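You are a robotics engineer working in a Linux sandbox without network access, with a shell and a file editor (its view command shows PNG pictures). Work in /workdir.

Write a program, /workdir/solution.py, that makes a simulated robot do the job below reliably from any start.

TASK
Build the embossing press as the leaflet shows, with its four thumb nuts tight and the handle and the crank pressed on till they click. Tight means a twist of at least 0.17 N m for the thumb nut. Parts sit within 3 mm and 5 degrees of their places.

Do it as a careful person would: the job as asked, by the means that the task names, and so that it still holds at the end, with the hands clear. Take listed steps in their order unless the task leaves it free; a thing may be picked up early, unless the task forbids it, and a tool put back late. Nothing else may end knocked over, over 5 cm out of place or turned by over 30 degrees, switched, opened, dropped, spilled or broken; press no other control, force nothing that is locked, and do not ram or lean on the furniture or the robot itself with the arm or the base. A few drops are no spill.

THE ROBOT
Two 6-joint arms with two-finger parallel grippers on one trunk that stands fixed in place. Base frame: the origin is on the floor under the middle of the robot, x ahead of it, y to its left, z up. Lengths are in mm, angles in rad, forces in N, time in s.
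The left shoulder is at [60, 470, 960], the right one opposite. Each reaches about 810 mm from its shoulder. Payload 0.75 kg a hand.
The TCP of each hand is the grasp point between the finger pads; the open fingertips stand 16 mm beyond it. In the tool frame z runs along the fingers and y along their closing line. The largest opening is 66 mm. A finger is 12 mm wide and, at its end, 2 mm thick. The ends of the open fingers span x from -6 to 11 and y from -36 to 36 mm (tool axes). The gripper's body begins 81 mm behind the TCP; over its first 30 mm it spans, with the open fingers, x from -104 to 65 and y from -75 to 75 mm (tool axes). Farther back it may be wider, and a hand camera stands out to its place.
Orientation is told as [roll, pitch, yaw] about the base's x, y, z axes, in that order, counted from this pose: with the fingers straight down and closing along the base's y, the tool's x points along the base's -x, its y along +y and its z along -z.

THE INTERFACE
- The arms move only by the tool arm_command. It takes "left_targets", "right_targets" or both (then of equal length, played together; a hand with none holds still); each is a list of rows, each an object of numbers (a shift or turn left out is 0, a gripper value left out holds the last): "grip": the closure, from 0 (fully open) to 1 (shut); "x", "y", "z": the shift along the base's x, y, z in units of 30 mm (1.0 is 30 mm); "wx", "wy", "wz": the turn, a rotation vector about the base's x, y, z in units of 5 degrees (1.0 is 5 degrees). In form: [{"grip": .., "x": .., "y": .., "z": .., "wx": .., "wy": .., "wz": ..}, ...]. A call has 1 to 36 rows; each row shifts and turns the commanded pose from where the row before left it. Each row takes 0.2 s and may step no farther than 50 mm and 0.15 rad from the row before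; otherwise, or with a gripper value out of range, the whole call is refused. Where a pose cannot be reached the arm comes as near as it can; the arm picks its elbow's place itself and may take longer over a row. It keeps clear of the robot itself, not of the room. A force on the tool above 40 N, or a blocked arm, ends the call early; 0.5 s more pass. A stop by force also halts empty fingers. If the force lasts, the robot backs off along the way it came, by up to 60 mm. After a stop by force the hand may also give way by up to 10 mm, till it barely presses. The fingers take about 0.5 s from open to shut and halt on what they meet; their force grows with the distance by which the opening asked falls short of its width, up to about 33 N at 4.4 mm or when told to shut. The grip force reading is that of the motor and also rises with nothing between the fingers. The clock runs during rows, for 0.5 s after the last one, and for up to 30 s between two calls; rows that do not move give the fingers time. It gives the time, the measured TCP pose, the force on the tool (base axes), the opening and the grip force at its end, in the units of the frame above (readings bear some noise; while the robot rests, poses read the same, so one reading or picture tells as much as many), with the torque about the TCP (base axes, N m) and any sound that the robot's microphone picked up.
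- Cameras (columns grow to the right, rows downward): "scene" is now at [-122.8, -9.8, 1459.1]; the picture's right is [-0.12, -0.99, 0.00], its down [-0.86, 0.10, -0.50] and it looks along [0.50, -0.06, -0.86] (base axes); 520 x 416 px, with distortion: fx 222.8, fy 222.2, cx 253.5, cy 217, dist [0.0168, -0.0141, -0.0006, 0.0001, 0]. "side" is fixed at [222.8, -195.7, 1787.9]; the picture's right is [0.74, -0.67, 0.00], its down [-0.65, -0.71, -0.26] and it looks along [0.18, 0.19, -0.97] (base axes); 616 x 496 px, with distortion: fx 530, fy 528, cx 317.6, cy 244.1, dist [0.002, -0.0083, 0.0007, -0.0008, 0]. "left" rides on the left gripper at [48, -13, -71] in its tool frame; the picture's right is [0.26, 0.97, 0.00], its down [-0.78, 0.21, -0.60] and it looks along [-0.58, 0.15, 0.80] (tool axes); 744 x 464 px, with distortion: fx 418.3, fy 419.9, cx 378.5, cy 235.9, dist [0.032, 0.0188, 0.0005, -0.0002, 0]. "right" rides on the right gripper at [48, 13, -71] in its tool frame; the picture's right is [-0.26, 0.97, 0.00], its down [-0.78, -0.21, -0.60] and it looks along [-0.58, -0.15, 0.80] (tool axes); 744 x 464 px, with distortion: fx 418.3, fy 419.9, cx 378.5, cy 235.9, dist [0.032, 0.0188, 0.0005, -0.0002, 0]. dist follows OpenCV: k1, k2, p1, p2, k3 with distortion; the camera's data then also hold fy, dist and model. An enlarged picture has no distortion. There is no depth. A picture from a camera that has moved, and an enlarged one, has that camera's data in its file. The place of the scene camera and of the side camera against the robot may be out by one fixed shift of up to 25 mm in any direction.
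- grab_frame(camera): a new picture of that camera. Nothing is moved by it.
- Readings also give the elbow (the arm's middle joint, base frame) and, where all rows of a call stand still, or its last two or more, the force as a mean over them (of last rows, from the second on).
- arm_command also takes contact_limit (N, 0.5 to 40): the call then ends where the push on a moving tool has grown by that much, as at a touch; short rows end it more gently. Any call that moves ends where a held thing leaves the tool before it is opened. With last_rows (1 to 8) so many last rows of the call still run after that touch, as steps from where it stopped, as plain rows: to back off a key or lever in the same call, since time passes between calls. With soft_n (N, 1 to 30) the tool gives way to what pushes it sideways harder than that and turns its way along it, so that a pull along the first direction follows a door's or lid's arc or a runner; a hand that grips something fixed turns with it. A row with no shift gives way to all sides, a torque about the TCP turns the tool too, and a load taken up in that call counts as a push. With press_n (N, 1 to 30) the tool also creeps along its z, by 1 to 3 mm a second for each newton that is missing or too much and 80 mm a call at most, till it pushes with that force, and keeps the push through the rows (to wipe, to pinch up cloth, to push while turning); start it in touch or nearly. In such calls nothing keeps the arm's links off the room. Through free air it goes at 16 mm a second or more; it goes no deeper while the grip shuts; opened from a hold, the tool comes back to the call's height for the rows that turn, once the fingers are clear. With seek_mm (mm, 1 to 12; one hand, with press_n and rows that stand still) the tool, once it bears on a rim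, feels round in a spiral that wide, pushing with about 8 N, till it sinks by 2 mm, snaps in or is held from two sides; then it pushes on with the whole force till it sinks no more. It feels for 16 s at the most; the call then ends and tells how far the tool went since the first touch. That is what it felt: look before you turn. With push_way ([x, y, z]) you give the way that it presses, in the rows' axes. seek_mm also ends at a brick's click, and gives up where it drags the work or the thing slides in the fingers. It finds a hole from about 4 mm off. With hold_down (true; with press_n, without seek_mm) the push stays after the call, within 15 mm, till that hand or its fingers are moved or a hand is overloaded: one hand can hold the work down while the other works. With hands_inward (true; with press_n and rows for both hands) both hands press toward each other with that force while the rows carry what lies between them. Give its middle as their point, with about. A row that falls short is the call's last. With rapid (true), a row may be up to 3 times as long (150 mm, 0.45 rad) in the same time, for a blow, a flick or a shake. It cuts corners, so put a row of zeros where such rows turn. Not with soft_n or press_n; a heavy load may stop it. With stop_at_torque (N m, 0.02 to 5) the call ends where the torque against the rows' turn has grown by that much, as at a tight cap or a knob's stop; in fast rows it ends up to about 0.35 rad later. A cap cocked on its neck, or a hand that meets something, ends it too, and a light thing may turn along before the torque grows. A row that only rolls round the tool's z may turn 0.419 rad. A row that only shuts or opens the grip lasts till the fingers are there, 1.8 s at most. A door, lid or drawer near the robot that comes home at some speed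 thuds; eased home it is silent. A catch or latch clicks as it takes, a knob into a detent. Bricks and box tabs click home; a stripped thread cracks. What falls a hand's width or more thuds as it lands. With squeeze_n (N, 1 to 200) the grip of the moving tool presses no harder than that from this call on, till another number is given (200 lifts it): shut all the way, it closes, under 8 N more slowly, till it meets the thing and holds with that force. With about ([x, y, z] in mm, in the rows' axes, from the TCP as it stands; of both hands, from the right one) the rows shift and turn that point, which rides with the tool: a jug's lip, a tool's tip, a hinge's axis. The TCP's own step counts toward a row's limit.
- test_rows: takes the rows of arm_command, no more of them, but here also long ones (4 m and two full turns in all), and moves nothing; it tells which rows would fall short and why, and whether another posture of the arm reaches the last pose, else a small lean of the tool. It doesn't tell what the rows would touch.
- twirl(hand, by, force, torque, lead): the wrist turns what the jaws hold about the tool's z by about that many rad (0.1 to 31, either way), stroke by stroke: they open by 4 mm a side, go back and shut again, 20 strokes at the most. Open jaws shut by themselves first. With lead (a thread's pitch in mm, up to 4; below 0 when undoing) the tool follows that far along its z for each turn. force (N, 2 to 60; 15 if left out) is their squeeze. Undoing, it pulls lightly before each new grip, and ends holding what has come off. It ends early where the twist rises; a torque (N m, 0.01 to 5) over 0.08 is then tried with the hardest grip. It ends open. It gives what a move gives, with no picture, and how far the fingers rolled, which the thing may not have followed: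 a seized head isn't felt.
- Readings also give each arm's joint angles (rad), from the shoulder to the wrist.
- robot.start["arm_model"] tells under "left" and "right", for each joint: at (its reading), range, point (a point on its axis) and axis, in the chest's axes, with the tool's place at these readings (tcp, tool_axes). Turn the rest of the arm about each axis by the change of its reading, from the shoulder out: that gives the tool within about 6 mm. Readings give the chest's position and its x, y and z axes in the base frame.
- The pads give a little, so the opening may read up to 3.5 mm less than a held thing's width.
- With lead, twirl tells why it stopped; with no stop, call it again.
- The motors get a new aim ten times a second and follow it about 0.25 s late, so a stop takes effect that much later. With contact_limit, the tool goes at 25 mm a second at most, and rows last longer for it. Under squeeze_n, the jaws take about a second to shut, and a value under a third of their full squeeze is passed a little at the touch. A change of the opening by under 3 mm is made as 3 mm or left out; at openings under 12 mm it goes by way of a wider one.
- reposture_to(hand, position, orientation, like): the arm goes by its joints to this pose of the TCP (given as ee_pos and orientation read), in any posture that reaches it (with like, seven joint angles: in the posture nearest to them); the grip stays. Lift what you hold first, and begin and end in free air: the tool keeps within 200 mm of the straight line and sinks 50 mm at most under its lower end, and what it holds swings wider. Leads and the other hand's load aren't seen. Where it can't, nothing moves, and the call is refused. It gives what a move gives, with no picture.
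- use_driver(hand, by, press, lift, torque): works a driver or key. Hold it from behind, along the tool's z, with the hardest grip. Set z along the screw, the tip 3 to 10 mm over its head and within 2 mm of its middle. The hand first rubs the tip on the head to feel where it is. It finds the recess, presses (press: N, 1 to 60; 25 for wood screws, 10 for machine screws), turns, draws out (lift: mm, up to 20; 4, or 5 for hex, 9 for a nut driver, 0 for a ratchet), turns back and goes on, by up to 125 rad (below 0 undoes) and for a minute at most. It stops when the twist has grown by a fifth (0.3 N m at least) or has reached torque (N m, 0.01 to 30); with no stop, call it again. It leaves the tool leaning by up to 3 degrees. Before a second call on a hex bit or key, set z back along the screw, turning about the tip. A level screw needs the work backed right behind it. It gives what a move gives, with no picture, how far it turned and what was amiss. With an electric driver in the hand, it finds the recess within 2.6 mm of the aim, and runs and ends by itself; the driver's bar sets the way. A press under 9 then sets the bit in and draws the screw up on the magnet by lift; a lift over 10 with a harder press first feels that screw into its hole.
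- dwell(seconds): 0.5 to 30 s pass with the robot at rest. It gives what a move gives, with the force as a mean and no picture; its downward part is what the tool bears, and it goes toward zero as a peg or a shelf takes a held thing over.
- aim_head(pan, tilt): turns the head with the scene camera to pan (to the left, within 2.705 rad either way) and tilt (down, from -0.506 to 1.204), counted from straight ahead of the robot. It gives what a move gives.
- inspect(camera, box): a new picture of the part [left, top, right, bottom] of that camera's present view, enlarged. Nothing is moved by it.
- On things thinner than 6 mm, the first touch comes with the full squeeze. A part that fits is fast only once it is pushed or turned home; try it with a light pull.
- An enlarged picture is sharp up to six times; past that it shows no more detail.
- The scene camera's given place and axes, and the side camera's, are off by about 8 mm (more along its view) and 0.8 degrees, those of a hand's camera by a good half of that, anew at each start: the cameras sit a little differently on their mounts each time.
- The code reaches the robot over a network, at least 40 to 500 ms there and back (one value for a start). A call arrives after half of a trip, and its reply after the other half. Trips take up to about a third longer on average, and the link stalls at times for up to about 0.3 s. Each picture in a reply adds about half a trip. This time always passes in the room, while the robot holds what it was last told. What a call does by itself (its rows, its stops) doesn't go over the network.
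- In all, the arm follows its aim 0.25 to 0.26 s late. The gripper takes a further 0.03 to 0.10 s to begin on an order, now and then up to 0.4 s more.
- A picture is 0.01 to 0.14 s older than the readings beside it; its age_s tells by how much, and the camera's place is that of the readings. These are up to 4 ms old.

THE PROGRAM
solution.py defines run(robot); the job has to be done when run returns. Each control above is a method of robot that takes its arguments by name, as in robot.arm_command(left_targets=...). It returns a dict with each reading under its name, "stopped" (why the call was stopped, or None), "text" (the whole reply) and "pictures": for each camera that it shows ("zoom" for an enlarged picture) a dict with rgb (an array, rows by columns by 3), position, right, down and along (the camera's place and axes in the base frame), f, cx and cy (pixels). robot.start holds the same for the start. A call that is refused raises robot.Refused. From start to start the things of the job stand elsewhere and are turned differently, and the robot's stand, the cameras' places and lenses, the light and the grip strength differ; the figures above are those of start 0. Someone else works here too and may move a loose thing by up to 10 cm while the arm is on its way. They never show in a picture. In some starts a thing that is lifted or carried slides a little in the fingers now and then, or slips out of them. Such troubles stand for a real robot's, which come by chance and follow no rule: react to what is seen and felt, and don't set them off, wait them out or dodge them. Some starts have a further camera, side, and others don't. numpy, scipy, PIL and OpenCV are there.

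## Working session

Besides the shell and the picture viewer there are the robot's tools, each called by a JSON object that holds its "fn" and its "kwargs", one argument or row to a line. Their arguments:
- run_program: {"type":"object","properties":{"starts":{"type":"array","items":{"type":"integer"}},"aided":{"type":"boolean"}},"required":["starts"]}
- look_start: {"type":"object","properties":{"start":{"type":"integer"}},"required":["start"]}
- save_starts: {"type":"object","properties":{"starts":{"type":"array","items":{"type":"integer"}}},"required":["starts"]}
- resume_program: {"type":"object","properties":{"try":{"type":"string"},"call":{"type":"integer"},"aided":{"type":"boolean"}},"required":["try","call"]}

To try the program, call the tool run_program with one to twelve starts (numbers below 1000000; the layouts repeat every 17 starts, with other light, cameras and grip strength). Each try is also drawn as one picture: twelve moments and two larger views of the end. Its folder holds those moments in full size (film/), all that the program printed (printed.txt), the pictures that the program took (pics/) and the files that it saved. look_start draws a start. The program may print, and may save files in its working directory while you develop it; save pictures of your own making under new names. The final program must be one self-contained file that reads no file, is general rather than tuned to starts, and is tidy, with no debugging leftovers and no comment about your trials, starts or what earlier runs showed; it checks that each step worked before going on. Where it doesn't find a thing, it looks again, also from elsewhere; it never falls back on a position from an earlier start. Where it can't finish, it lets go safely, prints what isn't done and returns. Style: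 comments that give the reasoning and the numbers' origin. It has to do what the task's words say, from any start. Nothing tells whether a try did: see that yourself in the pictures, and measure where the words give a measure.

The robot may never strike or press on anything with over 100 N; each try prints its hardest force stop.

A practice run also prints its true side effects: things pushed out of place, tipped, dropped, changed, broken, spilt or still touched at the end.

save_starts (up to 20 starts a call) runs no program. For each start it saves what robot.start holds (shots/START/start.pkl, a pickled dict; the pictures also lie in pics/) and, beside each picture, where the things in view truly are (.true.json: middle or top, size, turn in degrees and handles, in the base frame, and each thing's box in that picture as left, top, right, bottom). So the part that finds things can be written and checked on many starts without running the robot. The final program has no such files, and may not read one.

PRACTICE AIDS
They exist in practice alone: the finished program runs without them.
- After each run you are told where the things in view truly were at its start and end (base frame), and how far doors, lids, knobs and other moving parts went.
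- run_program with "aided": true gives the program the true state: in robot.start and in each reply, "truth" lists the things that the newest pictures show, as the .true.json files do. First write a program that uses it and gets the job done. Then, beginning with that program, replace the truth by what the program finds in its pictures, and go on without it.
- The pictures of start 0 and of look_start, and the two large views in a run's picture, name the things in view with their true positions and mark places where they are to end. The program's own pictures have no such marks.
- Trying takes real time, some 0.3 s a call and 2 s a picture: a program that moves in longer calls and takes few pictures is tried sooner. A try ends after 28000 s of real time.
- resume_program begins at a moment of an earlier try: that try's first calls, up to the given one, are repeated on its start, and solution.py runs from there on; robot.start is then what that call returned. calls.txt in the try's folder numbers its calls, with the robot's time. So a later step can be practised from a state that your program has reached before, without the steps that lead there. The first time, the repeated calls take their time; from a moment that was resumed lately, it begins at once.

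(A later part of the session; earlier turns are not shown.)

View /workdir/v/a.png

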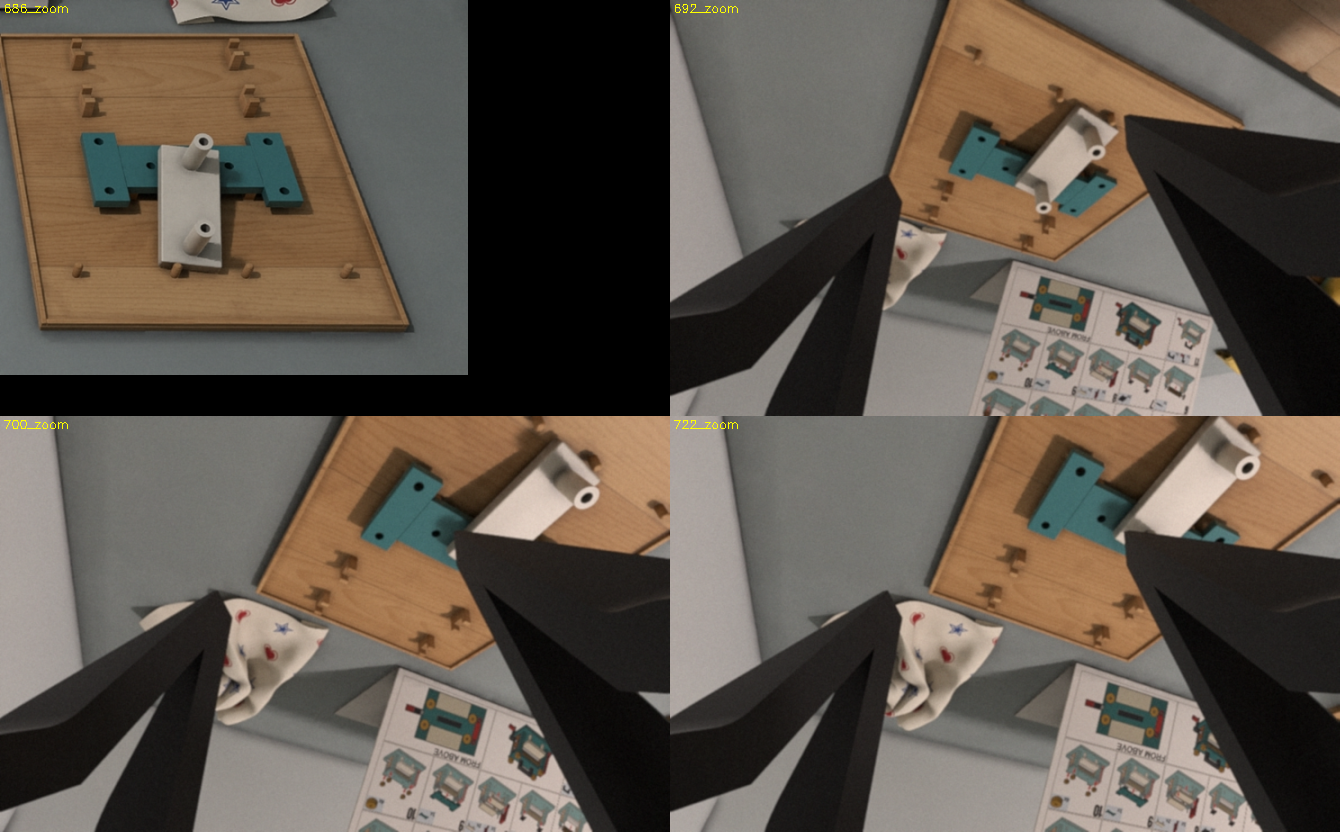

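```bash
cd /workdir && cat src/c_vision.py
```

```text
# ----------------------------------------------------------------------------------------------
# Vision: a shape's edges are projected into a picture and drawn onto the picture's edges.
# ----------------------------------------------------------------------------------------------

# Brightness and two colour differences. A shadow changes only the first, so it weighs less.
TONES = np.array([[0.25, 0.25, 0.25], [1, -1, 0], [0.45, 0.45, -0.9]], np.float32)
# The way in which those three change where a part of each colour ends.
LEAVING = {"teal": (0, 1, 0), "red": (0, -1, 0), "black": (0.7, 0, 0), "white": (-0.7, 0, 0), "steel": (0, 0, 0),
           "bronze": (0, 0, -0.6), "yellow": (0, 0, -0.8), "brass": (0, 0, -0.8), "wood": (0, 0, -0.5)}


class Pinhole:
    def __init__(self, T, f, centre, size):
        self.T, self.f, self.centre, self.size = T, f, np.array(centre, float), np.array(size)

    @property
    def eye(self):
        return self.T[:3, 3]

    def project(self, points):
        local = (np.asarray(points, float) - self.eye) @ self.T[:3, :3]
        return self.centre + self.f * local[..., :2] / np.maximum(local[..., 2:], 1.0)

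    def on_level(self, pixels, z):
        rays = (np.asarray(pixels) - self.centre) / self.f @ self.T[:3, :2].T + self.T[:3, 2]
        return self.eye + rays * (z - self.eye[2]) / np.minimum(rays[..., 2:], -1e-3)

    def inside(self, pixels, border=4):
        return ((pixels > border) & (pixels < self.size - 1 - border)).all(-1)


class View(Pinhole):
    """An enlarged (so undistorted) picture, with the camera's pose as far as it is known."""

    def __init__(self, picture, T, gains=1):
        super().__init__(T, picture["f"], (picture["cx"], picture["cy"]), picture["rgb"].shape[1::-1])
        self.rgb = np.ascontiguousarray(np.minimum(picture["rgb"] * gains, 255), np.uint8)
        # Changes are taken relative to the level midway across an edge, so that edges in the shade
        # count like lit ones and none is shifted. The 14 grey levels keep the grain of dark areas down.
        smooth = cv2.GaussianBlur(self.rgb.astype(np.float32), (0, 0), 1.0)
        patch = np.ones((11, 11), np.uint8)
        level = cv2.blur((cv2.dilate(smooth, patch) + cv2.erode(smooth, patch)) / 2, (5, 5)) + 14
        self.slopes = [cv2.transform(cv2.Sobel(smooth, cv2.CV_32F, *order, scale=1 / 8) / level, TONES)
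                       for order in ((1, 0), (0, 1))]
        self.faint = 1.3 * np.median(norm(self.slopes[0][::3, ::3])) + 0.003      # above the picture's grain
        self._ridges, self._tints = {}, {}

    def ridges(self, cell):
        """For 8 directions, how clearly an edge runs near each cell of that many pixels (0 to 1)."""
        if cell not in self._ridges:
            gx, gy = self.slopes
            xx, xy, yy = (gx * gx).sum(2), (gx * gy).sum(2), (gy * gy).sum(2)
            floor = 3 * np.median(xx + yy)
            maps = []
            for angle in np.arange(8) * np.pi / 8:
                across = np.maximum((xx - yy) * np.cos(2 * angle) + 2 * xy * np.sin(2 * angle) - 0.6 * (xx + yy), 0)
                clear = (across / (across + 0.4 * (floor + 0.008 ** 2))).astype(np.float32)
                clear = cv2.dilate(cv2.blur(clear, (3, 3)), np.ones((cell | 1, cell | 1), np.uint8))
                maps.append(cv2.GaussianBlur(clear[::cell, ::cell], (0, 0), 0.7))
            self._ridges[cell] = np.array(maps)
        return self._ridges[cell]

    def tint(self, colour):
        """How much each pixel is of that colour, from -1 to 1. The bounds lie between the kit's
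        colours as they cluster in hue and saturation; brightness counts against the picture's median."""
        if not self._tints:
            smooth = cv2.GaussianBlur(self.rgb, (0, 0), 0.8).astype(np.float32) / 255
            h, s, v = cv2.split(cv2.cvtColor(smooth, cv2.COLOR_RGB2HSV))
            h, v = wrap(h - 140, 360) + 140, v / np.median(v)
            warm = (np.abs(h - 28) < 8) & (s > 0.3) & (s < 0.72)
            wood = np.clip(np.median(s[warm]), 0.42, 0.62) if warm.mean() > 0.03 else 0.52
            grey, yellow = ramp(s, 0.42, 0.25), ramp(h + 22 * s, 50, 54) * ramp(h, 70, 62) * ramp(s, 0.3, 0.42)
            shaded_teal = ramp(np.abs(h - 125), 85, 65) * ramp(s, 0.1, 0.2) * ramp(v, 0.7, 0.55)    # lit by the wood
            patch = np.ones((45, 45), np.uint8)     # wider than a small part
            around = np.maximum(cv2.morphologyEx(v, cv2.MORPH_CLOSE, patch), 0.9)
            self._tints = {
                "red": ramp(np.abs(h - 2), 16, 10) * ramp(s, 0.3, 0.5), "yellow": yellow, "brass": yellow,
                "teal": ramp(np.abs(h - 178), 40, 25) * ramp(s, 0.2, 0.32) + shaded_teal,
                "wood": cv2.morphologyEx(ramp(np.abs(h - 28), 11, 7) * ramp(s, 0.27, 0.38), cv2.MORPH_CLOSE, patch),
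                "bronze": ramp(h, 10, 16) * ramp(h + 22 * s, 53, 49) * ramp(s, wood + 0.07, wood + 0.19),
                "black": ramp(v / around, 0.62, 0.42) * ramp(s, 0.55, 0.35) * ramp(s * v, 0.24, 0.16),
                "white": grey * ramp(v, 0.95, 1.2), "steel": ramp(s, wood, wood - 0.15)}
        return np.minimum(2 * self._tints[colour] - 1, 1).astype(np.float32)


def ramp(values, zero, one):
    return np.clip((values - zero) / (one - zero), 0, 1)


def white_balance(rgb):
    """Gains that undo a camera's colour cast, from a picture whose brighter half is the wall. That is
    white but for 3 % of warmth from the floor. Another 3 % change with the view, and are let be."""
    pixels = cv2.blur(np.ascontiguousarray(rgb), (5, 5))[rgb.max(2) < 250] + 0.5
    wall = pixels[pixels.sum(1) >= np.median(pixels.sum(1))]
    cast = np.median(np.log(wall / wall[:, 1:2]), axis=0) - (0.03, 0, -0.02)
    return np.exp(np.clip(cast, -0.03, 0.03) - cast)


def camera_pose(picture):
    u, _, vt = np.linalg.svd(np.array([picture["right"], picture["down"], picture["along"]], float).T)
    return pose(picture["position"], u @ vt)


class Outline:
    """The edge samples of a shape at pose T that the view should show."""

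    def __init__(self, view, solids, T, screens=(), most=700):
        edges = np.concatenate([s.edges for s in solids])
        owners = np.concatenate([np.full(len(s.edges), i) for i, s in enumerate(solids)])
        eye = apply(inv(T), view.eye)
        axis, tangent, n1, n2 = (edges[:, i:i + 3] for i in (0, 3, 6, 9))
        sight = unit(eye - axis)
        face1, face2 = (n1 * sight).sum(1), (n2 * sight).sum(1)
        is_round = norm(n1) == 0
        crease = (face1 > 0.05) & (face2 > 0.05)
        outward = unit(np.cross(tangent, sight))
        outward[(outward * (n1 + n2)).sum(1) < 0] *= -1
        points = axis + edges[:, 12:] * np.where(crease[:, None], unit(n1 + n2), outward)
        keep = (is_round | (face1 > 0.05) | (face2 > 0.05)) & (np.abs((tangent * sight).sum(1)) < 0.97)
        keep &= ~(crease & (edges[:, 12] > 0.9))        # a well rounded crease shows no sharp line
        keep &= view.inside(view.project(apply(T, points)))
        index = np.flatnonzero(keep)
        index = index[~hidden(solids, points[index], eye, owners[index])]
        if screens:
            index = index[~hidden(screens, apply(T, points[index]), view.eye, margin=0.2)]
        if len(index) > most:
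            index = index[np.linspace(0, len(index) - 1, most).astype(int)]
        self.points, self.tangents, self.outward = points[index], tangent[index], outward[index]
        self.owners = owners[index]
        self.expected = np.array([LEAVING[s.colour] for s in solids])[self.owners] * ~crease[index, None]

    def seen(self, view, T):
        """World points, their pixels, and the edges' outward normals in the picture."""
        world = apply(T, self.points)
        pixels = view.project(world)
        along = unit(view.project(world + 0.1 * self.tangents @ T[:3, :3].T) - pixels)
        normals = np.c_[-along[:, 1], along[:, 0]]
        out = view.project(world + 0.1 * self.outward @ T[:3, :3].T) - pixels
        normals[(normals * out).sum(1) < 0] *= -1
        return world, pixels, normals


def best_shift(view, pixels, normals, reach, cell):
    """The shift in pixels, within reach, that lays the outline best on edges; and its score."""
    maps = view.ridges(cell)
    n = int(np.ceil(reach / cell))
    padded = np.pad(maps, ((0, 0), (n, n + 1), (n, n + 1)))
    windows = np.lib.stride_tricks.sliding_window_view(padded, (2 * n + 1, 2 * n + 1), axis=(1, 2))
    use = view.inside(pixels, 0)
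    cells = np.round(pixels[use] / cell).astype(int)
    ways = np.round(np.arctan2(normals[use, 1], normals[use, 0]) * 8 / np.pi).astype(int) % 8
    score = windows[ways, cells[:, 1], cells[:, 0]].sum(0) / max(len(pixels), 1)
    rows, columns = np.mgrid[-n:n + 1, -n:n + 1]
    score = score * (1 - 0.12 * (rows ** 2 + columns ** 2) / max(n, 1) ** 2)    # of equals, the nearer
    row, column = np.unravel_index(score.argmax(), score.shape)
    return cell * np.array([column - n, row - n], float), score[row, column]


def edge_candidates(view, pixels, normals, reach, expected):
    """The strongest edges across each sample: their offsets in pixels and their clearness (0 to 1)."""
    offsets = np.arange(-reach - 1, reach + 2)
    along = np.c_[-normals[:, 1], normals[:, 0]]
    change = 0
    for side in (-3, -1, 1, 3):
        line = ((pixels + side * along)[:, None] + offsets[None, :, None] * normals[:, None]).astype(np.float32)
        for slopes, share in zip(view.slopes, normals.T):
            change = change + cv2.remap(slopes, line, None, cv2.INTER_LINEAR) * share[:, None, None] / 4
    plain = norm(change)
    fitting = np.maximum((change * expected[:, None]).sum(2), 0)
    slope = 0.7 * plain + 2.5 * fitting
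    before, here, after = slope[:, :-2], slope[:, 1:-1], slope[:, 2:]
    peaks = np.where((here >= before) & (here > after), here, 0)
    top = np.argsort(-peaks, axis=1)[:, :4]
    before, here, after, peaks, strength = (np.take_along_axis(a, top, 1)
                                            for a in (before, here, after, peaks, plain[:, 1:-1]))
    found = top - reach + np.clip(0.5 * (after - before) / np.maximum(2 * here - before - after, 1e-9), -0.5, 0.5)
    clearness = strength ** 2 / (strength ** 2 + view.faint ** 2) * (peaks / np.maximum(peaks[:, :1], 1e-9)) ** 0.7
    return found, clearness


def pixel_jacobian(view, world, normals, origin):
    """How far each sample moves across its edge, in pixels, for a step of the shape."""
    local = (world - view.eye) @ view.T[:3, :3]
    gradient = np.c_[normals, -(normals * local[:, :2]).sum(1) / local[:, 2]] * view.f / local[:, 2:]
    gradient = gradient @ view.T[:3, :3].T
    return np.c_[gradient, np.cross(world - origin, gradient)]


class Fit:
    """A fitted pose, the information that the picture gave on it, and how well edges were found."""

    def __init__(self, T, information=None, hits=(), owners=()):
        self.T = T
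        self.information = np.zeros((6, 6)) if information is None else information
        self.hits, self.owners = np.asarray(hits), np.asarray(owners)
        self.quality = float(np.sum(hits) / max(len(hits), 25))


def refine(view, solids, T, prior, cov, screens=(), doubt=None):
    """Robust Gauss-Newton from T, held toward the prior pose with its covariance.

    Each sample weighs the edges near it by how far the doubt about the pose lets it stray. The
    doubt shrinks from round to round, so the clear edges decide first and the crowded ones later.
    """
    stiffness = np.linalg.inv(cov)
    doubt = cov if doubt is None else doubt
    for rounds in (4, 4, 4):
        outline = Outline(view, solids, T, screens)
        count = len(outline.points)
        if count < 12:
            return Fit(T)
        world, start, normals = outline.seen(view, T)
        J = pixel_jacobian(view, world, normals, T[:3, 3])
        reach = int(np.clip(2 * np.sqrt(((J @ doubt) * J).sum(1).max()) + 3, 5, 36))
        found, clearness = edge_candidates(view, start, normals, reach, outline.expected)
        # Neighbouring samples share their errors, so all of them together count as 40 at most.
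        trust = min(1.0, 40 / count)
        for _ in range(rounds):
            world = apply(T, outline.points)
            J = pixel_jacobian(view, world, normals, T[:3, 3])
            slack = 0.8 + 0.1 * view.f / norm(world - view.eye)[:, None]     # the shapes are good to 0.1 mm
            width2 = np.minimum(((J @ doubt) * J).sum(1), reach ** 2 / 2)[:, None] + slack ** 2
            miss = found - ((view.project(world) - start) * normals).sum(1)[:, None]
            belief = clearness ** 2 * np.exp(-0.5 * miss ** 2 / width2)
            total = belief.sum(1) + 1e-9
            residual = (belief * miss).sum(1) / total
            scatter = (belief * miss ** 2).sum(1) / total
            weight = trust * total / (total + 0.15) / (0.3 * slack[:, 0] ** 2 + 0.1 * width2[:, 0] + 0.5 * scatter)
            information = J.T @ (J * weight[:, None])
            after = np.linalg.inv(information + stiffness)
            T = stepped(T, after @ (J.T @ (weight * residual) + stiffness @ step_between(T, prior)))
            doubt = 0.5 * (doubt + after)
    hits = (np.minimum(1.6 * clearness, 1) * np.exp(-0.25 * (miss / slack) ** 2)).max(1)
    return Fit(T, information, hits, outline.owners)


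def rough_fit(view, solids, T, screens, reach):
    """The shift in pixels, within reach mm, that lays a shape on edges; how finely it is known; its score."""
    scale = view.f / ((apply(T, middle_of(solids)) - view.eye) @ view.T[:3, 2])
    cell = int(np.clip(round(max(reach * scale / 14, 0.6 * scale)), 2, 8))
    outline = Outline(view, solids, T, screens, most=300)
    if len(outline.points) < 12:
        return np.zeros(2), cell, 0.0
    shift, score = best_shift(view, *outline.seen(view, T)[1:], reach * scale, cell)
    return shift, cell + 0.5 * scale, score


def locate(view, solids, prior, cov, screens=(), reach=None, keep=2):
    """Fit a shape, searching round its prior pose as widely as the doubt about it asks."""
    middle = apply(prior, middle_of(solids))
    size = norm(apply(prior, corners_of(solids)) - middle).max()
    deviation = np.sqrt(np.diag(cov))
    # The likeliest shift in space for a given shift in the picture, and the doubt about the depth that is left.
    A = np.array([view.project(middle + way) - view.project(middle) for way in np.eye(3)]).T
    gain = cov[:3, :3] @ A.T @ np.linalg.inv(A @ cov[:3, :3] @ A.T + np.eye(2))
    depth = np.sqrt(np.trace(cov[:3, :3] - gain @ A @ cov[:3, :3]))
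    # Guesses lie so close that from one to the next the outline turns by 6 mm or grows by 3 %.
    pitches = np.r_[0.03 * norm(middle - view.eye), [np.clip(6 / size, 3 * DEG, 13 * DEG)] * 3]
    counts = np.minimum(2.2 * np.r_[depth, deviation[3:]] / pitches + 0.3, (1, 2, 2, 5)).astype(int)
    guesses = []
    for steps in itertools.product(*[range(-count, count + 1) for count in counts]):
        if norm(steps / (counts + 0.6)) <= 1:
            away, *vector = steps * pitches
            T = pose(middle + away * unit(middle - view.eye), rot(vector)) @ shifted(prior, -middle)
            shift, fineness, score = rough_fit(view, solids, T, screens, reach or 1.5 + 3 * deviation[:3].max())
            guesses.append((score, shifted(T, gain @ shift)))
    guesses.sort(key=lambda guess: -guess[0])
    pinned = A @ np.c_[np.eye(3), -skew(middle - prior[:3, 3])] / fineness
    doubt = np.linalg.inv(np.linalg.inv(cov) + pinned.T @ pinned + np.linalg.inv(spread(pitches[0], pitches[0], 4, 4)))
    fits = [refine(view, solids, T, prior, cov, screens, doubt) for score, T in guesses[:keep] if score > 0]
    return max(fits, key=lambda fit: fit.quality, default=Fit(prior))


def stencil(view, solids, T, corner, shape):
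    """A window of the picture in which each pixel tells which solid shows there, counted from 1."""
    labels = np.zeros(shape, np.uint8)
    eye = apply(inv(T), view.eye)
    for index in np.argsort([-norm(s.middle - eye) - s.reach for s in solids]):
        outline = cv2.convexHull((8 * (view.project(apply(T, solids[index].corners)) - corner)).astype(np.int32))
        cv2.fillConvexPoly(labels, outline, int(index) + 1, shift=3)
    return labels


class Colours:
    """A view's colours; pixels that known things cover speak neither for nor against a shape."""

    BORDER = 250

    def __init__(self, view, screens):
        self.view, self.maps = view, {}
        self.free = np.ones(view.size[::-1], bool)
        for first in range(0, len(screens), 200):
            self.free &= stencil(view, screens[first:first + 200], np.eye(4), 0, self.free.shape) == 0

    def match(self, solids, T, reach=0):
        """Slide a shape level by up to reach pixels till its colours fill it and end at its outline.
        Gives the score (1 is perfect, an even surface gets a third at best) and the pose."""
        view = self.view
        pixels = view.project(apply(T, corners_of(solids)))
        low, high = pixels.min(0).astype(int) - 6, pixels.max(0).astype(int) + 7
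        if (low - reach < -self.BORDER).any() or (high + reach > view.size + self.BORDER).any():
            return -1.0, T
        labels = stencil(view, solids, T, low, (high - low)[::-1])
        rim = cv2.dilate(labels, np.ones((9, 9), np.uint8)) * (labels == 0)
        (left, top), (right, bottom) = low - reach + self.BORDER, high + reach + self.BORDER
        score = 0
        for colour in {s.colour for s in solids}:
            if colour not in self.maps:
                self.maps[colour] = np.pad(view.tint(colour) * self.free, self.BORDER)
            has = np.array([0] + [s.colour == colour for s in solids], np.float32)
            kernel = has[labels] / (1.5 * np.count_nonzero(labels)) - has[rim] / (3 * np.count_nonzero(rim))
            score = score + cv2.matchTemplate(self.maps[colour][top:bottom, left:right], kernel.astype(np.float32),
                                              cv2.TM_CCORR)
        _, best, _, at = cv2.minMaxLoc(score)
        middle = apply(T, corners_of(solids).mean(0))
        return best, shifted(T, view.on_level(view.project(middle) + at - reach, middle[2]) - middle)

    def patches(self, colour, size, allowed, most):
        """Pixels at which a patch of the colour, about size pixels across, stands out."""
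        share = (self.view.tint(colour) + 1) / 2 * self.free
        inner, outer = int(0.7 * size) | 1, int(2.2 * size) | 1
        standing = (cv2.blur(share, (inner, inner)) - 0.8 * cv2.blur(share, (outer, outer))) * allowed
        for _ in range(most):
            _, best, _, at = cv2.minMaxLoc(standing)
            if best < 0.2:
                break
            yield np.array(at)
            cv2.circle(standing, at, int(0.8 * size), 0, -1)
```

```bash
cd /workdir && cat src/g_sight.py; grep -n "class Obstacles" -A50 src/*.py | cut -d- -f3- | head -70; cat /tmp/ld.py
```

```text
# ----------------------------------------------------------------------------------------------
# Looking at things.
# ----------------------------------------------------------------------------------------------

TABLE = 740.0       # heights count from the table's top; a different stand shows as an error of the arms
STILL = np.zeros((6, 6))
GROUND = ("table", "tray", "small parts' tray")
# A right fit finds about 90 % of a part's edges, and one on wood grain or on a neighbour up to 68 %.
# It takes 73 % to believe that a part has moved: less if its shape is less plain, more if little of it shows.
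CONVINCING = {"base": 0.62, "brass roller": 0.66, "guard": 0.68, "steel roller": 0.7, "crank": 0.7, "table": 0.55,
              "leaflet": 0.35}


class Camera(Thing):
    def __init__(self, robot, name, picture, local, holder=None):
        super().__init__(name, local, holder)
        self.robot = robot
        self.f, self.centre = picture["f"], np.array([picture["cx"], picture["cy"]])
        self.size, self.gains = np.array(picture["rgb"].shape[1::-1]), 1

    def look(self, points=None, margin=6.0):
        """An enlarged picture that holds the points with a margin (mm), or else the whole view."""
        low, high = np.zeros(2), self.size
        if points is not None:
            local = apply(inv(self.T), points)
            depth = np.maximum(local[:, 2:], 20)
            low = np.clip(self.centre + self.f * ((local[:, :2] - margin) / depth).min(0), 0, self.size)
            high = np.clip(self.centre + self.f * ((local[:, :2] + margin) / depth).max(0), 0, self.size)
        extent = self.size * np.clip(((high - low) / self.size).max(), 1 / 6, 1)    # sharp up to six times
        corner = np.clip((low + high - extent) / 2, 0, self.size - extent)
        reply = self.robot.inspect(camera=self.kind, box=[int(v) for v in np.r_[corner, corner + extent]])
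        view = View(reply["pictures"]["zoom"], self.T, self.gains)
        view.camera = self
        return view


def near_sight(view, solids, corners):
    """Those solids that come near the line of sight to a shape with these corners."""
    middle = corners.mean(0)
    reach = norm(corners - middle).max() + 15
    sight = np.linspace(view.eye, middle, 40)
    return [s for s in solids if norm(sight - s.middle).min() < reach + s.reach]


class Sight:
    """The robot's arms and cameras, and the parts that it knows of."""

    def __init__(self, robot):
        self.robot, self.belief, self.parts = robot, Belief(), []
        self.arms = [Arm(robot, name, self.belief) for name in ("left", "right")]
        for arm, arm.other in zip(self.arms, self.arms[::-1]):
            picture = robot.start["pictures"][arm.name]
            mount = inv(arm.T) @ camera_pose(picture)
            arm.camera = self.belief.add(Camera(robot, arm.name, picture, mount, arm), spread(5, 5, 0.7, 0.7))
            arm.fingers = self.belief.add(Thing("fingers", np.eye(4), arm), spread(0.05, 0.05, 0.05, 0.05))

    def in_front(self, view, thing):
        """All that is known and could hide the thing from this view's camera."""
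        solids = [s for arm in self.arms if thing is not arm.fingers for s in placed(fingers(arm.opening), arm.T)]
        solids += [s for arm in self.arms if view.camera is not arm.camera for s in placed(PALM, arm.T)]
        solids += [s for part in self.parts if part is not thing and part.kind not in GROUND for s in part.body]
        return [s for s in solids if (s.middle - view.eye) @ view.T[:3, 2] > 15]

    def screens(self, view, thing):
        return near_sight(view, self.in_front(view, thing), thing.corners)

    def fit(self, view, thing):
        view.T = view.camera.T
        return locate(view, thing.solids, thing.T, self.belief.doubt(thing, view.camera), self.screens(view, thing))

    def see_fingers(self, arm, view):
        """Learn where the hand's camera sits from its dark fingers against a bright wall; gives the misfit (pixels).
        So near the lens they show up to 70 pixels off, so their ends are first drawn onto the silhouette."""
        arm.fingers.solids = fingers(arm.opening)
        grey = cv2.GaussianBlur(cv2.cvtColor(view.rgb, cv2.COLOR_RGB2GRAY), (0, 0), 1)
        _, patches, sizes, _ = cv2.connectedComponentsWithStats(cv2.threshold(grey, 0, 1, cv2.THRESH_OTSU)[1])
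        wall = (patches == 1 + sizes[1:, cv2.CC_STAT_AREA].argmax()).astype(np.uint8)
        beside = cv2.distanceTransform(wall, cv2.DIST_L2, 5) - cv2.distanceTransform(1 - wall, cv2.DIST_L2, 5)
        outline = Outline(view, arm.fingers.solids, arm.T)
        ends = apply(arm.T, outline.points[outline.expected.any(1) & (outline.points[:, 2] > -5)])

        def misfit(shift):
            return map_coordinates(beside, view.project(ends + shift).T[::-1], float, order=1, mode="nearest")

        guess = shifted(arm.T, least_squares(misfit, ORIGIN, loss="soft_l1", f_scale=3).x)
        doubt = self.belief.doubt(arm.fingers, arm.camera)
        fit = refine(view, arm.fingers.solids, guess, arm.T, doubt, doubt=spread(0.5, 0.5, 0.7, 0.7))
        self.belief.learn(arm.fingers, arm.camera, fit)
        view.T = arm.camera.T
        return np.abs(misfit(ORIGIN)).mean()

    def glance(self, camera, thing, *moves):
        return self.see([camera.look(thing.corners, 15)], thing, *moves)

    def see(self, views, thing, *moves, riders=()):
        """Find the thing near where it should be, and learn from that. Tells whether it is there.

        The moves are covariances of ever larger shifts that it may have made, along with the riders
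        that it carries. The next one is tried unless every view that shows enough of them fits
        well, and the outcome that all views and riders together support best is kept.
        """
        before = after = self.belief.state()
        best = 0.0
        for move, order in itertools.product(moves or [STILL], itertools.permutations(views)):
            self.belief.restore(before)
            self.belief.unsettle(thing, move)
            support, content = 0.0, True
            for mark in (thing, *riders):
                expected, convincing = mark.corners, CONVINCING.get(mark.kind, 0.73)
                for view in order:
                    fit = self.fit(view, mark)
                    is_far = norm(apply(fit.T, corners_of(mark.solids)) - expected).max() > 3
                    if fit.quality > (convincing + 0.15 * (len(fit.hits) < 70) if is_far else min(convincing, 0.57)):
                        self.belief.learn(mark, view.camera, fit)
                        support += fit.quality
                    content &= fit.quality > convincing + 0.08 or len(fit.hits) < 40
            if support > best + 0.05 * (1 + len(riders)):
                best, after = support, self.belief.state()
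            if content:
                break
        self.belief.restore(after)
        return best > 0
src/i_plan.py:37:class Obstacles:
    def __init__(self, solids):
        self.solids, self.points = solids, cloud(solids, 2)
        self.lows, self.highs = (np.array([end(s.corners, 0) for s in solids]) for end in (np.min, np.max))

    def clearance(self, movers, T):
        """How near the movers, given in the axes of T, come to these solids or the table."""
        points = cloud(movers, 2)
        points[:, :3] = apply(T, points[:, :3])
        low, high = points[:, :3].min(0) - 40, points[:, :3].max(0) + 40
        near = itertools.compress(self.solids, ((self.highs > low) & (self.lows < high)).all(1))
        return min(apply(T, corners_of(movers))[:, 2].min() - TABLE, gap(near, np.eye(4), points),
                   gap(movers, T, self.points[((self.points[:, :3] > low) & (self.points[:, :3] < high)).all(1)]))


def balls(arm, q):
    T, joints, _ = arm.chain.links(q + arm.zeros)
    limbs = np.r_[np.linspace(joints[1], joints[2], 5), np.linspace(joints[2], joints[4], 7)]
    return np.r_[np.c_[apply(T, HAND_BALLS[:, :3]), HAND_BALLS[:, 3]], np.c_[limbs, np.full(len(limbs), 55)]]


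def apart(first, second):
    return (norm(first[:, None, :3] - second[:, :3]) - first[:, None, 3] - second[:, 3]).min()


def backed(T, distance):
    return T @ pose(-Z * distance)


def lean_of(T):
    return np.arccos(np.clip(-T[..., 2, 2], -1, 1))


def inward(arm, T):
    return unit((arm.chain.shoulder - apply(T, arm.chain.wrist_in_tool)) * (1, 1, 0))


def within_reach(arm, T):
    """The pose, moved toward the shoulder or away from it as far as is needed to reach it."""
    poses = np.array([shifted(T, inward(arm, T) * d) for d in sorted(range(-100, 200, 10), key=abs)])
    return poses[np.argmax(arm.postures(poses)[1] > 0.02)]


def strain(q, room):
    """A cost for postures in which fine moves are poor: near an end, with the forearm rolled over or the wrist bent back."""
    cramped = 10 * np.maximum(0.3 - room, 0) + 40 * np.maximum(0.15 - room, 0)
    return np.where(room > 0.025, cramped + 2 * np.maximum(np.abs(q[..., 3]) - 1.6, 0) + 2 * (q[..., 4] < 0), np.inf)


def sweep(arm, start, end):
    """Postures that go by the joints from one posture to another, at some 170 mm a second."""
import os,sys,glob
os.chdir('/tmp')
exec(open('/workdir/dev/vis.py').read()); exec(open('/workdir/dev/hooks.py').read())
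class B: start={}; Refused=Exception
Rec(B)
```

```bash
cd /workdir && cat dev/hooks.py | cut -c1-260; sed -n 1,36p src/i_plan.py; grep -n "def obstacles" -A8 src/i_plan.py
```

```text
# ---- dev only: recording, overlays
import pickle, time, os, traceback
np.set_printoptions(suppress=True, linewidth=200, precision=1)
_LOG = open('log.txt', 'w', buffering=1)
_REP = open('replies.pkl', 'wb'); CAP = 2700
class Rec:
    def __init__(s, r):
        s._r = r; s.start = r.start; s.Refused = r.Refused; s.n = 0; s.t = 0; s.truth = r.start.get('truth'); s.pics = 0
        global REC; REC = s
    def __getattr__(s, name):
        if name.startswith('__'): raise AttributeError(name)
        def f(**k):
            out = getattr(s._r, name)(**k); s.n += 1; s.t = out.get('t', s.t); s.truth = out.get('truth') or s.truth
            pickle.dump((s.n, name, k if name == 'inspect' else None, {a: b for a, b in out.items() if a not in ('pictures', 'text')}), _REP); _REP.flush()
            if s.n > CAP: log('== FAILED call cap'); print('CAP'); raise Stop()
            s.pics += name in ('inspect', 'grab_frame')
            extra = [l for l in out['text'].split('\n') if not l.startswith(('t:', 'left_', 'right_', 'left joints allow', 'right joints allow', 'chest', 'head', 'stops so')) and l != getattr(s.__class__, 'hard', 0)]
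            Rec.hard = next((l for l in extra if l.startswith('hardest')), getattr(Rec, 'hard', 0))
            if name not in ('inspect', 'grab_frame') and (extra or out['stopped']): log('   !', name, out['stopped'], ' | '.join(extra)[:400])
            return out
        return f
    def __getstate__(s): return {}
def log(*a): print('[%d %.0fs]' % (REC.n, REC.t), *a, file=_LOG)
def sd(step): return step / [1, 1, 1, DEG, DEG, DEG]
def overlay(view, items, name):
    im = cv2.LUT(view.rgb[:, :, ::-1].copy(), (255 * (np.arange(256) / 255) ** .75).astype(np.uint8))
    for solids, T, scr, col in items:
        o = Outline(view, solids, T, scr, most=500)
        if len(o.points):
            for p in o.seen(view, T)[1]: cv2.circle(im, tuple(int(x) for x in p * 16), 10, col, -1, cv2.LINE_AA, 4)
    cv2.putText(im, name, (3, 16), 0, .6, (0, 0, 0), 3); cv2.putText(im, name, (3, 16), 0, .6, (0, 255, 255), 1)
    os.makedirs('o', exist_ok=True); cv2.imwrite('o/' + name.replace(' ', '_') + '.jpg', im)
_fit = Sight.fit
def _fit2(self, view, thing, *a, **k):
    t0 = time.process_time(); f = _fit(self, view, thing, *a, **k); t1 = time.process_time() - t0
    d = np.sqrt(np.diag(self.belief.doubt(thing, view.camera)))
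    if not len(f.hits): return f
    log('   fit', view.camera.kind[0], thing.kind, 'q %.2f n %d' % (f.quality, len(f.hits)), 'd', sd(step_between(thing.T, f.T)), 'sd', sd(d), '%.1fs' % t1)
    if not (thing.kind in ('base', 'frame', 'bridge') and f.quality > .75): overlay(view, [(thing.solids, f.T, self.screens(view, thing), (0, 255, 0) if f.quality > .5 else (0, 0, 255))], '%04d%s %s%s' % (REC.n, view.camera.kind[0], thing.kind, self.parts.inde
    return f
Sight.fit = _fit2
NAMES = {'press base': ('base', (-9, 0, 55)), 'side frame': ('frame', (0, 0, 36.5)), 'bronze bearing block': ('block', (0, 0, 14)), 'pressure pad': ('pad', (0, 0, 5)),
         'plain steel roller': ('steel roller', (5.5, 0, 0)), 'ribbed brass roller': ('brass roller', (-4, 0, 0)), 'feed plate': ('feed plate', (0, 0, 20.5)),
         'gear guard': ('guard', (0, 0, 38)), 'top bridge': ('bridge', (0, 0, 4)), 'thumb nut': ('nut', (0, 0, 7))}
def true_pose(t):
    kind, c = NAMES[t['name']]
    return kind, flat_pose(*t['centre'], (t['yaw'] - 90 * ('roller' in kind)) * DEG) @ pose(-np.array(c))
import sys, types
def _module():
    m = types.ModuleType(__name__); m.__dict__.update(globals()); sys.modules[__name__] = m
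def save(S, tag=''):
    _module()
    class P(pickle.Pickler):
        def persistent_id(s, o): return 'robot' if isinstance(o, Rec) else None
    with open('state%d.pkl' % REC.n, 'wb') as f: P(f).dump(S)
    log('SAVED', tag)
def load(path):
    _module()
    class U(pickle.Unpickler):
        def persistent_load(s, p): return REC
        def find_class(s, m, n): return globals()[n] if m == '<run_path>' else super().find_class(m, n)
    REC.n = int(path.split('state')[-1][:-4])
    return U(open(path, 'rb')).load()

def _wrap(cls, name, before=None, after=None):
    old = getattr(cls, name)
    def new(self, *a, **k):
        try:
            if before: before(self, *a, **k)
        except Exception as e: log('HOOKERR', name, e)
        r = old(self, *a, **k)
        try:
            if after: after(self, r, *a, **k)
        except Exception as e: log('HOOKERR', name, e)
        return r
    new.__name__ = name; setattr(cls, name, new)
def pid(S, p): return '%s%d' % (p.kind, S.parts.index(p))
def fr(arm): return 'F%s w%.1f' % (arm.force.round(0), arm.opening)
_wrap(Hands, 'close_on', lambda s, arm, part, g, sw=0: log(' take', pid(s, part), arm.name, 'lean %.0f' % (lean_of(part.T @ g.T) / DEG), 'sw', sw, 'at', part.middle, 'room %.1f' % hand_room(s.obstacles(part), part.T @ g.T, g.width + 9)),
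      lambda s, r, arm, part, g, sw=0: log('  shut', 'want %.1f' % g.width, fr(arm), 'miss', sd(step_between(part.T @ g.T, arm.T))))
_wrap(Hands, 'put_down', lambda s, arm, T: log(' put_down', arm.name, T[:3, 3]))
_wrap(Hands, 'set_aside', lambda s, arm: log(' set_aside', arm.name))
_wrap(Hands, 'take', None, lambda s, r, arm, part, g, sw: setattr(arm, 'l0', part.local))
_wrap(Hands, 'let_go', lambda s, arm: log('  let_go', arm.name, fr(arm)))
_wrap(Fitter, 'insert', lambda s, arm, seat, t: log(' insert', arm.name, 'lean %.0f' % (lean_of(seat.at(0) @ t @ inv(seat.part.local)) / DEG)))
def _st(s, r, arm, seat, *m):
    d = apply(inv(seat.at(0)), seat.part.T[:3, 3])
    log('  study', r, 'rel', d.round(2), 'h %.1f tilt %.1f yaw %.1f' % (seat.height, seat.tilt / DEG, wrap(yaw_of(inv(seat.at(0)) @ seat.part.T), np.pi) / DEG), fr(arm),
        *(['SLID', sd(step_between(arm.l0, arm.held.local))] if arm.held and hasattr(arm, 'l0') and np.abs(sd(step_between(arm.l0, arm.held.local))).max() > 2.5 else []))
_wrap(Fitter, 'study', None, _st)
_wrap(Mover, 'refind', lambda s, p: log(' refind', pid(s, p), p.middle), lambda s, r, p: log('  found', p.middle, 'up', p.T[2, :3]))
_wrap(Mover, 'route', None, lambda s, r, arm, g, o: r[0] > 3 and log('  LACK %.0f' % r[0], arm.name))
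def _tv(s, r, arm, goal, opening=None):
    d = arm.postures(goal)[0] - arm.q
    if np.abs(d).max() > 0.04: log('  OFF', arm.name, 'q', arm.q / DEG, 'd', d / DEG, fr(arm))
_wrap(Mover, 'travel', None, _tv)
_wrap(Job, 'stroke', None, lambda s, r, seat: log(' stroke', r[0].name, 'lean %.0f span %.0f' % (lean_of(r[1][0]) / DEG, len(r[1]) * 7.5)))
_wrap(Job, 'press', lambda s, arm, part, face, g, f: log(' press', part.kind, arm.name, 'lean %.0f' % (lean_of(part.T @ face @ g.T) / DEG)))
_wrap(Bench, 'drag', lambda s, arm, g, st: log(' drag', st[:, -1].round(2)), lambda s, r, *a: log('  base', s.base.T[:2, 3], '%.0f' % (yaw_of(s.base.T) / DEG)))
def _pl(arm, r, path, free=True, push=ORIGIN, **o):
    log('     mv', arm.name[0], len(path), 'free' * bool(free), ('wiggle%.1f' % norm(push).max() if np.ndim(push) > 1 else push if norm(push) else ''), sd(step_between(arm.pose_at(path[-1]), arm.T)), fr(arm), 'tw %.2f' % arm.twist)
_wrap(Arm, 'play', None, _pl)
_wrap(Survey, 'search', None, lambda s, r, view, kind, *a, **k: r and log('   search', kind, ['%.2f@%s' % (f[0], f[1][:2, 3].round(0)) for f in r]))
_wrap(Mover, 'survey', None, lambda s, r: log(' lost', [p.kind for p in s.parts if p.lost], 'base', s.base.T[:3, 3], '%.0f' % (yaw_of(s.base.T) / DEG)))
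_wrap(Sight, 'see_fingers', None, lambda s, r, arm, v: log(' fingers', arm.name, '%.1f' % r, arm.camera.local[:3, 3]))
_wrap(Hands, 'shove', lambda s, p: log(' shove', pid(s, p), p.middle))
RESUME = STOP = None; MAXSET = 4; SKIP = ()
class Stop(Exception): pass
def _persist(self, step, *a):
    k = self.count; self.count += 1
    seat = a[0] if a and isinstance(a[0], Seat) else None
    if k < self.done:
        if seat: seat.part = self.seated[k]
        return
    if STOP is not None and k >= STOP: save(self, k); raise Stop()
    if k in SKIP: return
    log('== STEP', k, step.__name__, seat and seat.kind, 'cpu %.0f' % time.process_time()); save(self, k)
    for self.setbacks in range(MAXSET + 1):
        try:
            step(*a); break
        except Trouble as e:
            log('!! TROUBLE', e, '@', '>'.join('%s' % f.name for f in traceback.extract_tb(e.__traceback__)[1:] if f.name != 'new'))
            if self.setbacks == MAXSET: raise
            save(self, 'trouble')
        self.recover()
    self.done = k + 1; self.seated[k] = seat and seat.part
Fitter.persist = _persist
def run(robot):
    robot = Rec(robot); job = None
    try:
        if RESUME:
            job = load(RESUME); Mover.survey = lambda s: None; job.recover()
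        else:
            job = Job(robot); job.done, job.seated = 0, {}
        job.count = 0
        try:
            for doing in job.steps(): pass
            log('== DONE cpu %.0f' % time.process_time()); print('built')
        except Trouble as e: log('== FAILED', e); print('FAILED', doing, e)
        save(job, 'end'); job.finish()
    except Stop: pass
    except Exception as e: open('crash.txt', 'w').write(traceback.format_exc()); log('!! CRASH', repr(e)); print('CRASH')


# ----------------------------------------------------------------------------------------------
# Moving about without touching anything, and finding places to look from.
# ----------------------------------------------------------------------------------------------

# The robot's own deck, its shoulders with the upper arms over them, and the wall on the right.
ROOM = [box((-200, 185), (-700, 700), (500, 835), "black", pitch=60),
        *[rod(Z, (60, side * 470, 0), (750, 1200), 65, "black", pitch=20) for side in SIDES],
        box((-200, 1000), (-900, -625), (500, 1600), "white", pitch=60)]
# A hand as a few balls (middle and radius), which is enough to keep the two arms apart.
HAND_BALLS = np.array([(3, 0, -10, 38), (0, 0, -55, 60), (0, 45, -100, 50), (0, -45, -100, 50), (-70, 0, -110, 55),
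                       (45, 0, -90, 45), (0, 0, -160, 55)], float)
NUDGED, SHOVED = spread(0.4, 0.02, 0.02, 0.25), spread(3, 0.05, 0.05, 2.5)     # of a thing that stands level
NOWHERE = -1e4 * Z      # where a missing part is kept, out of everything's way


def cloud(solids, every=1):
    """Balls (middle and radius) along the solids' edges and the rods' axes."""
    clouds = [solid.edges[::every, [0, 1, 2, 12]] for solid in solids]
    for solid, dots in zip(solids, clouds):
        if len(dots) and dots[-1, 3] > 3:       # so that they don't bulge out of a rod's ends
            dots[:, 3] = np.clip(depth_in([solid], dots[:, :3]), 0, dots[:, 3])
    return np.concatenate(clouds)


def gap(solids, T, points):
    """The least distance (negative: overlap) between solids at pose T and a cloud, up to 25 mm."""
    local, least = apply(inv(T), points[:, :3]), 25.0
    for solid in solids:
        near = ((local > solid.corners.min(0) - 40) & (local < solid.corners.max(0) + 40)).all(1)
        if near.any():
            least = min(least, (-depth_in([solid], local[near]) - points[near, 3]).min())
    return least


98:    def obstacles(self, *but):
99-        return Obstacles([s for part in self.parts if part not in (self.table, *but) for s in part.body] + ROOM)
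100-
101-    def route(self, arm, goal, opening):
102-        """The clearest way to the goal, and by how many mm it lacks room: direct if that is free,
103-        else rising first and coming down at the end, else also drawing in toward the shoulder."""
104-        movers = fingers(opening) + PALM + (placed(arm.held.solids, arm.held.local) if arm.held else [])
105-        obstacles, others = self.obstacles(arm.held), balls(arm.other, arm.other.q)
106-
```

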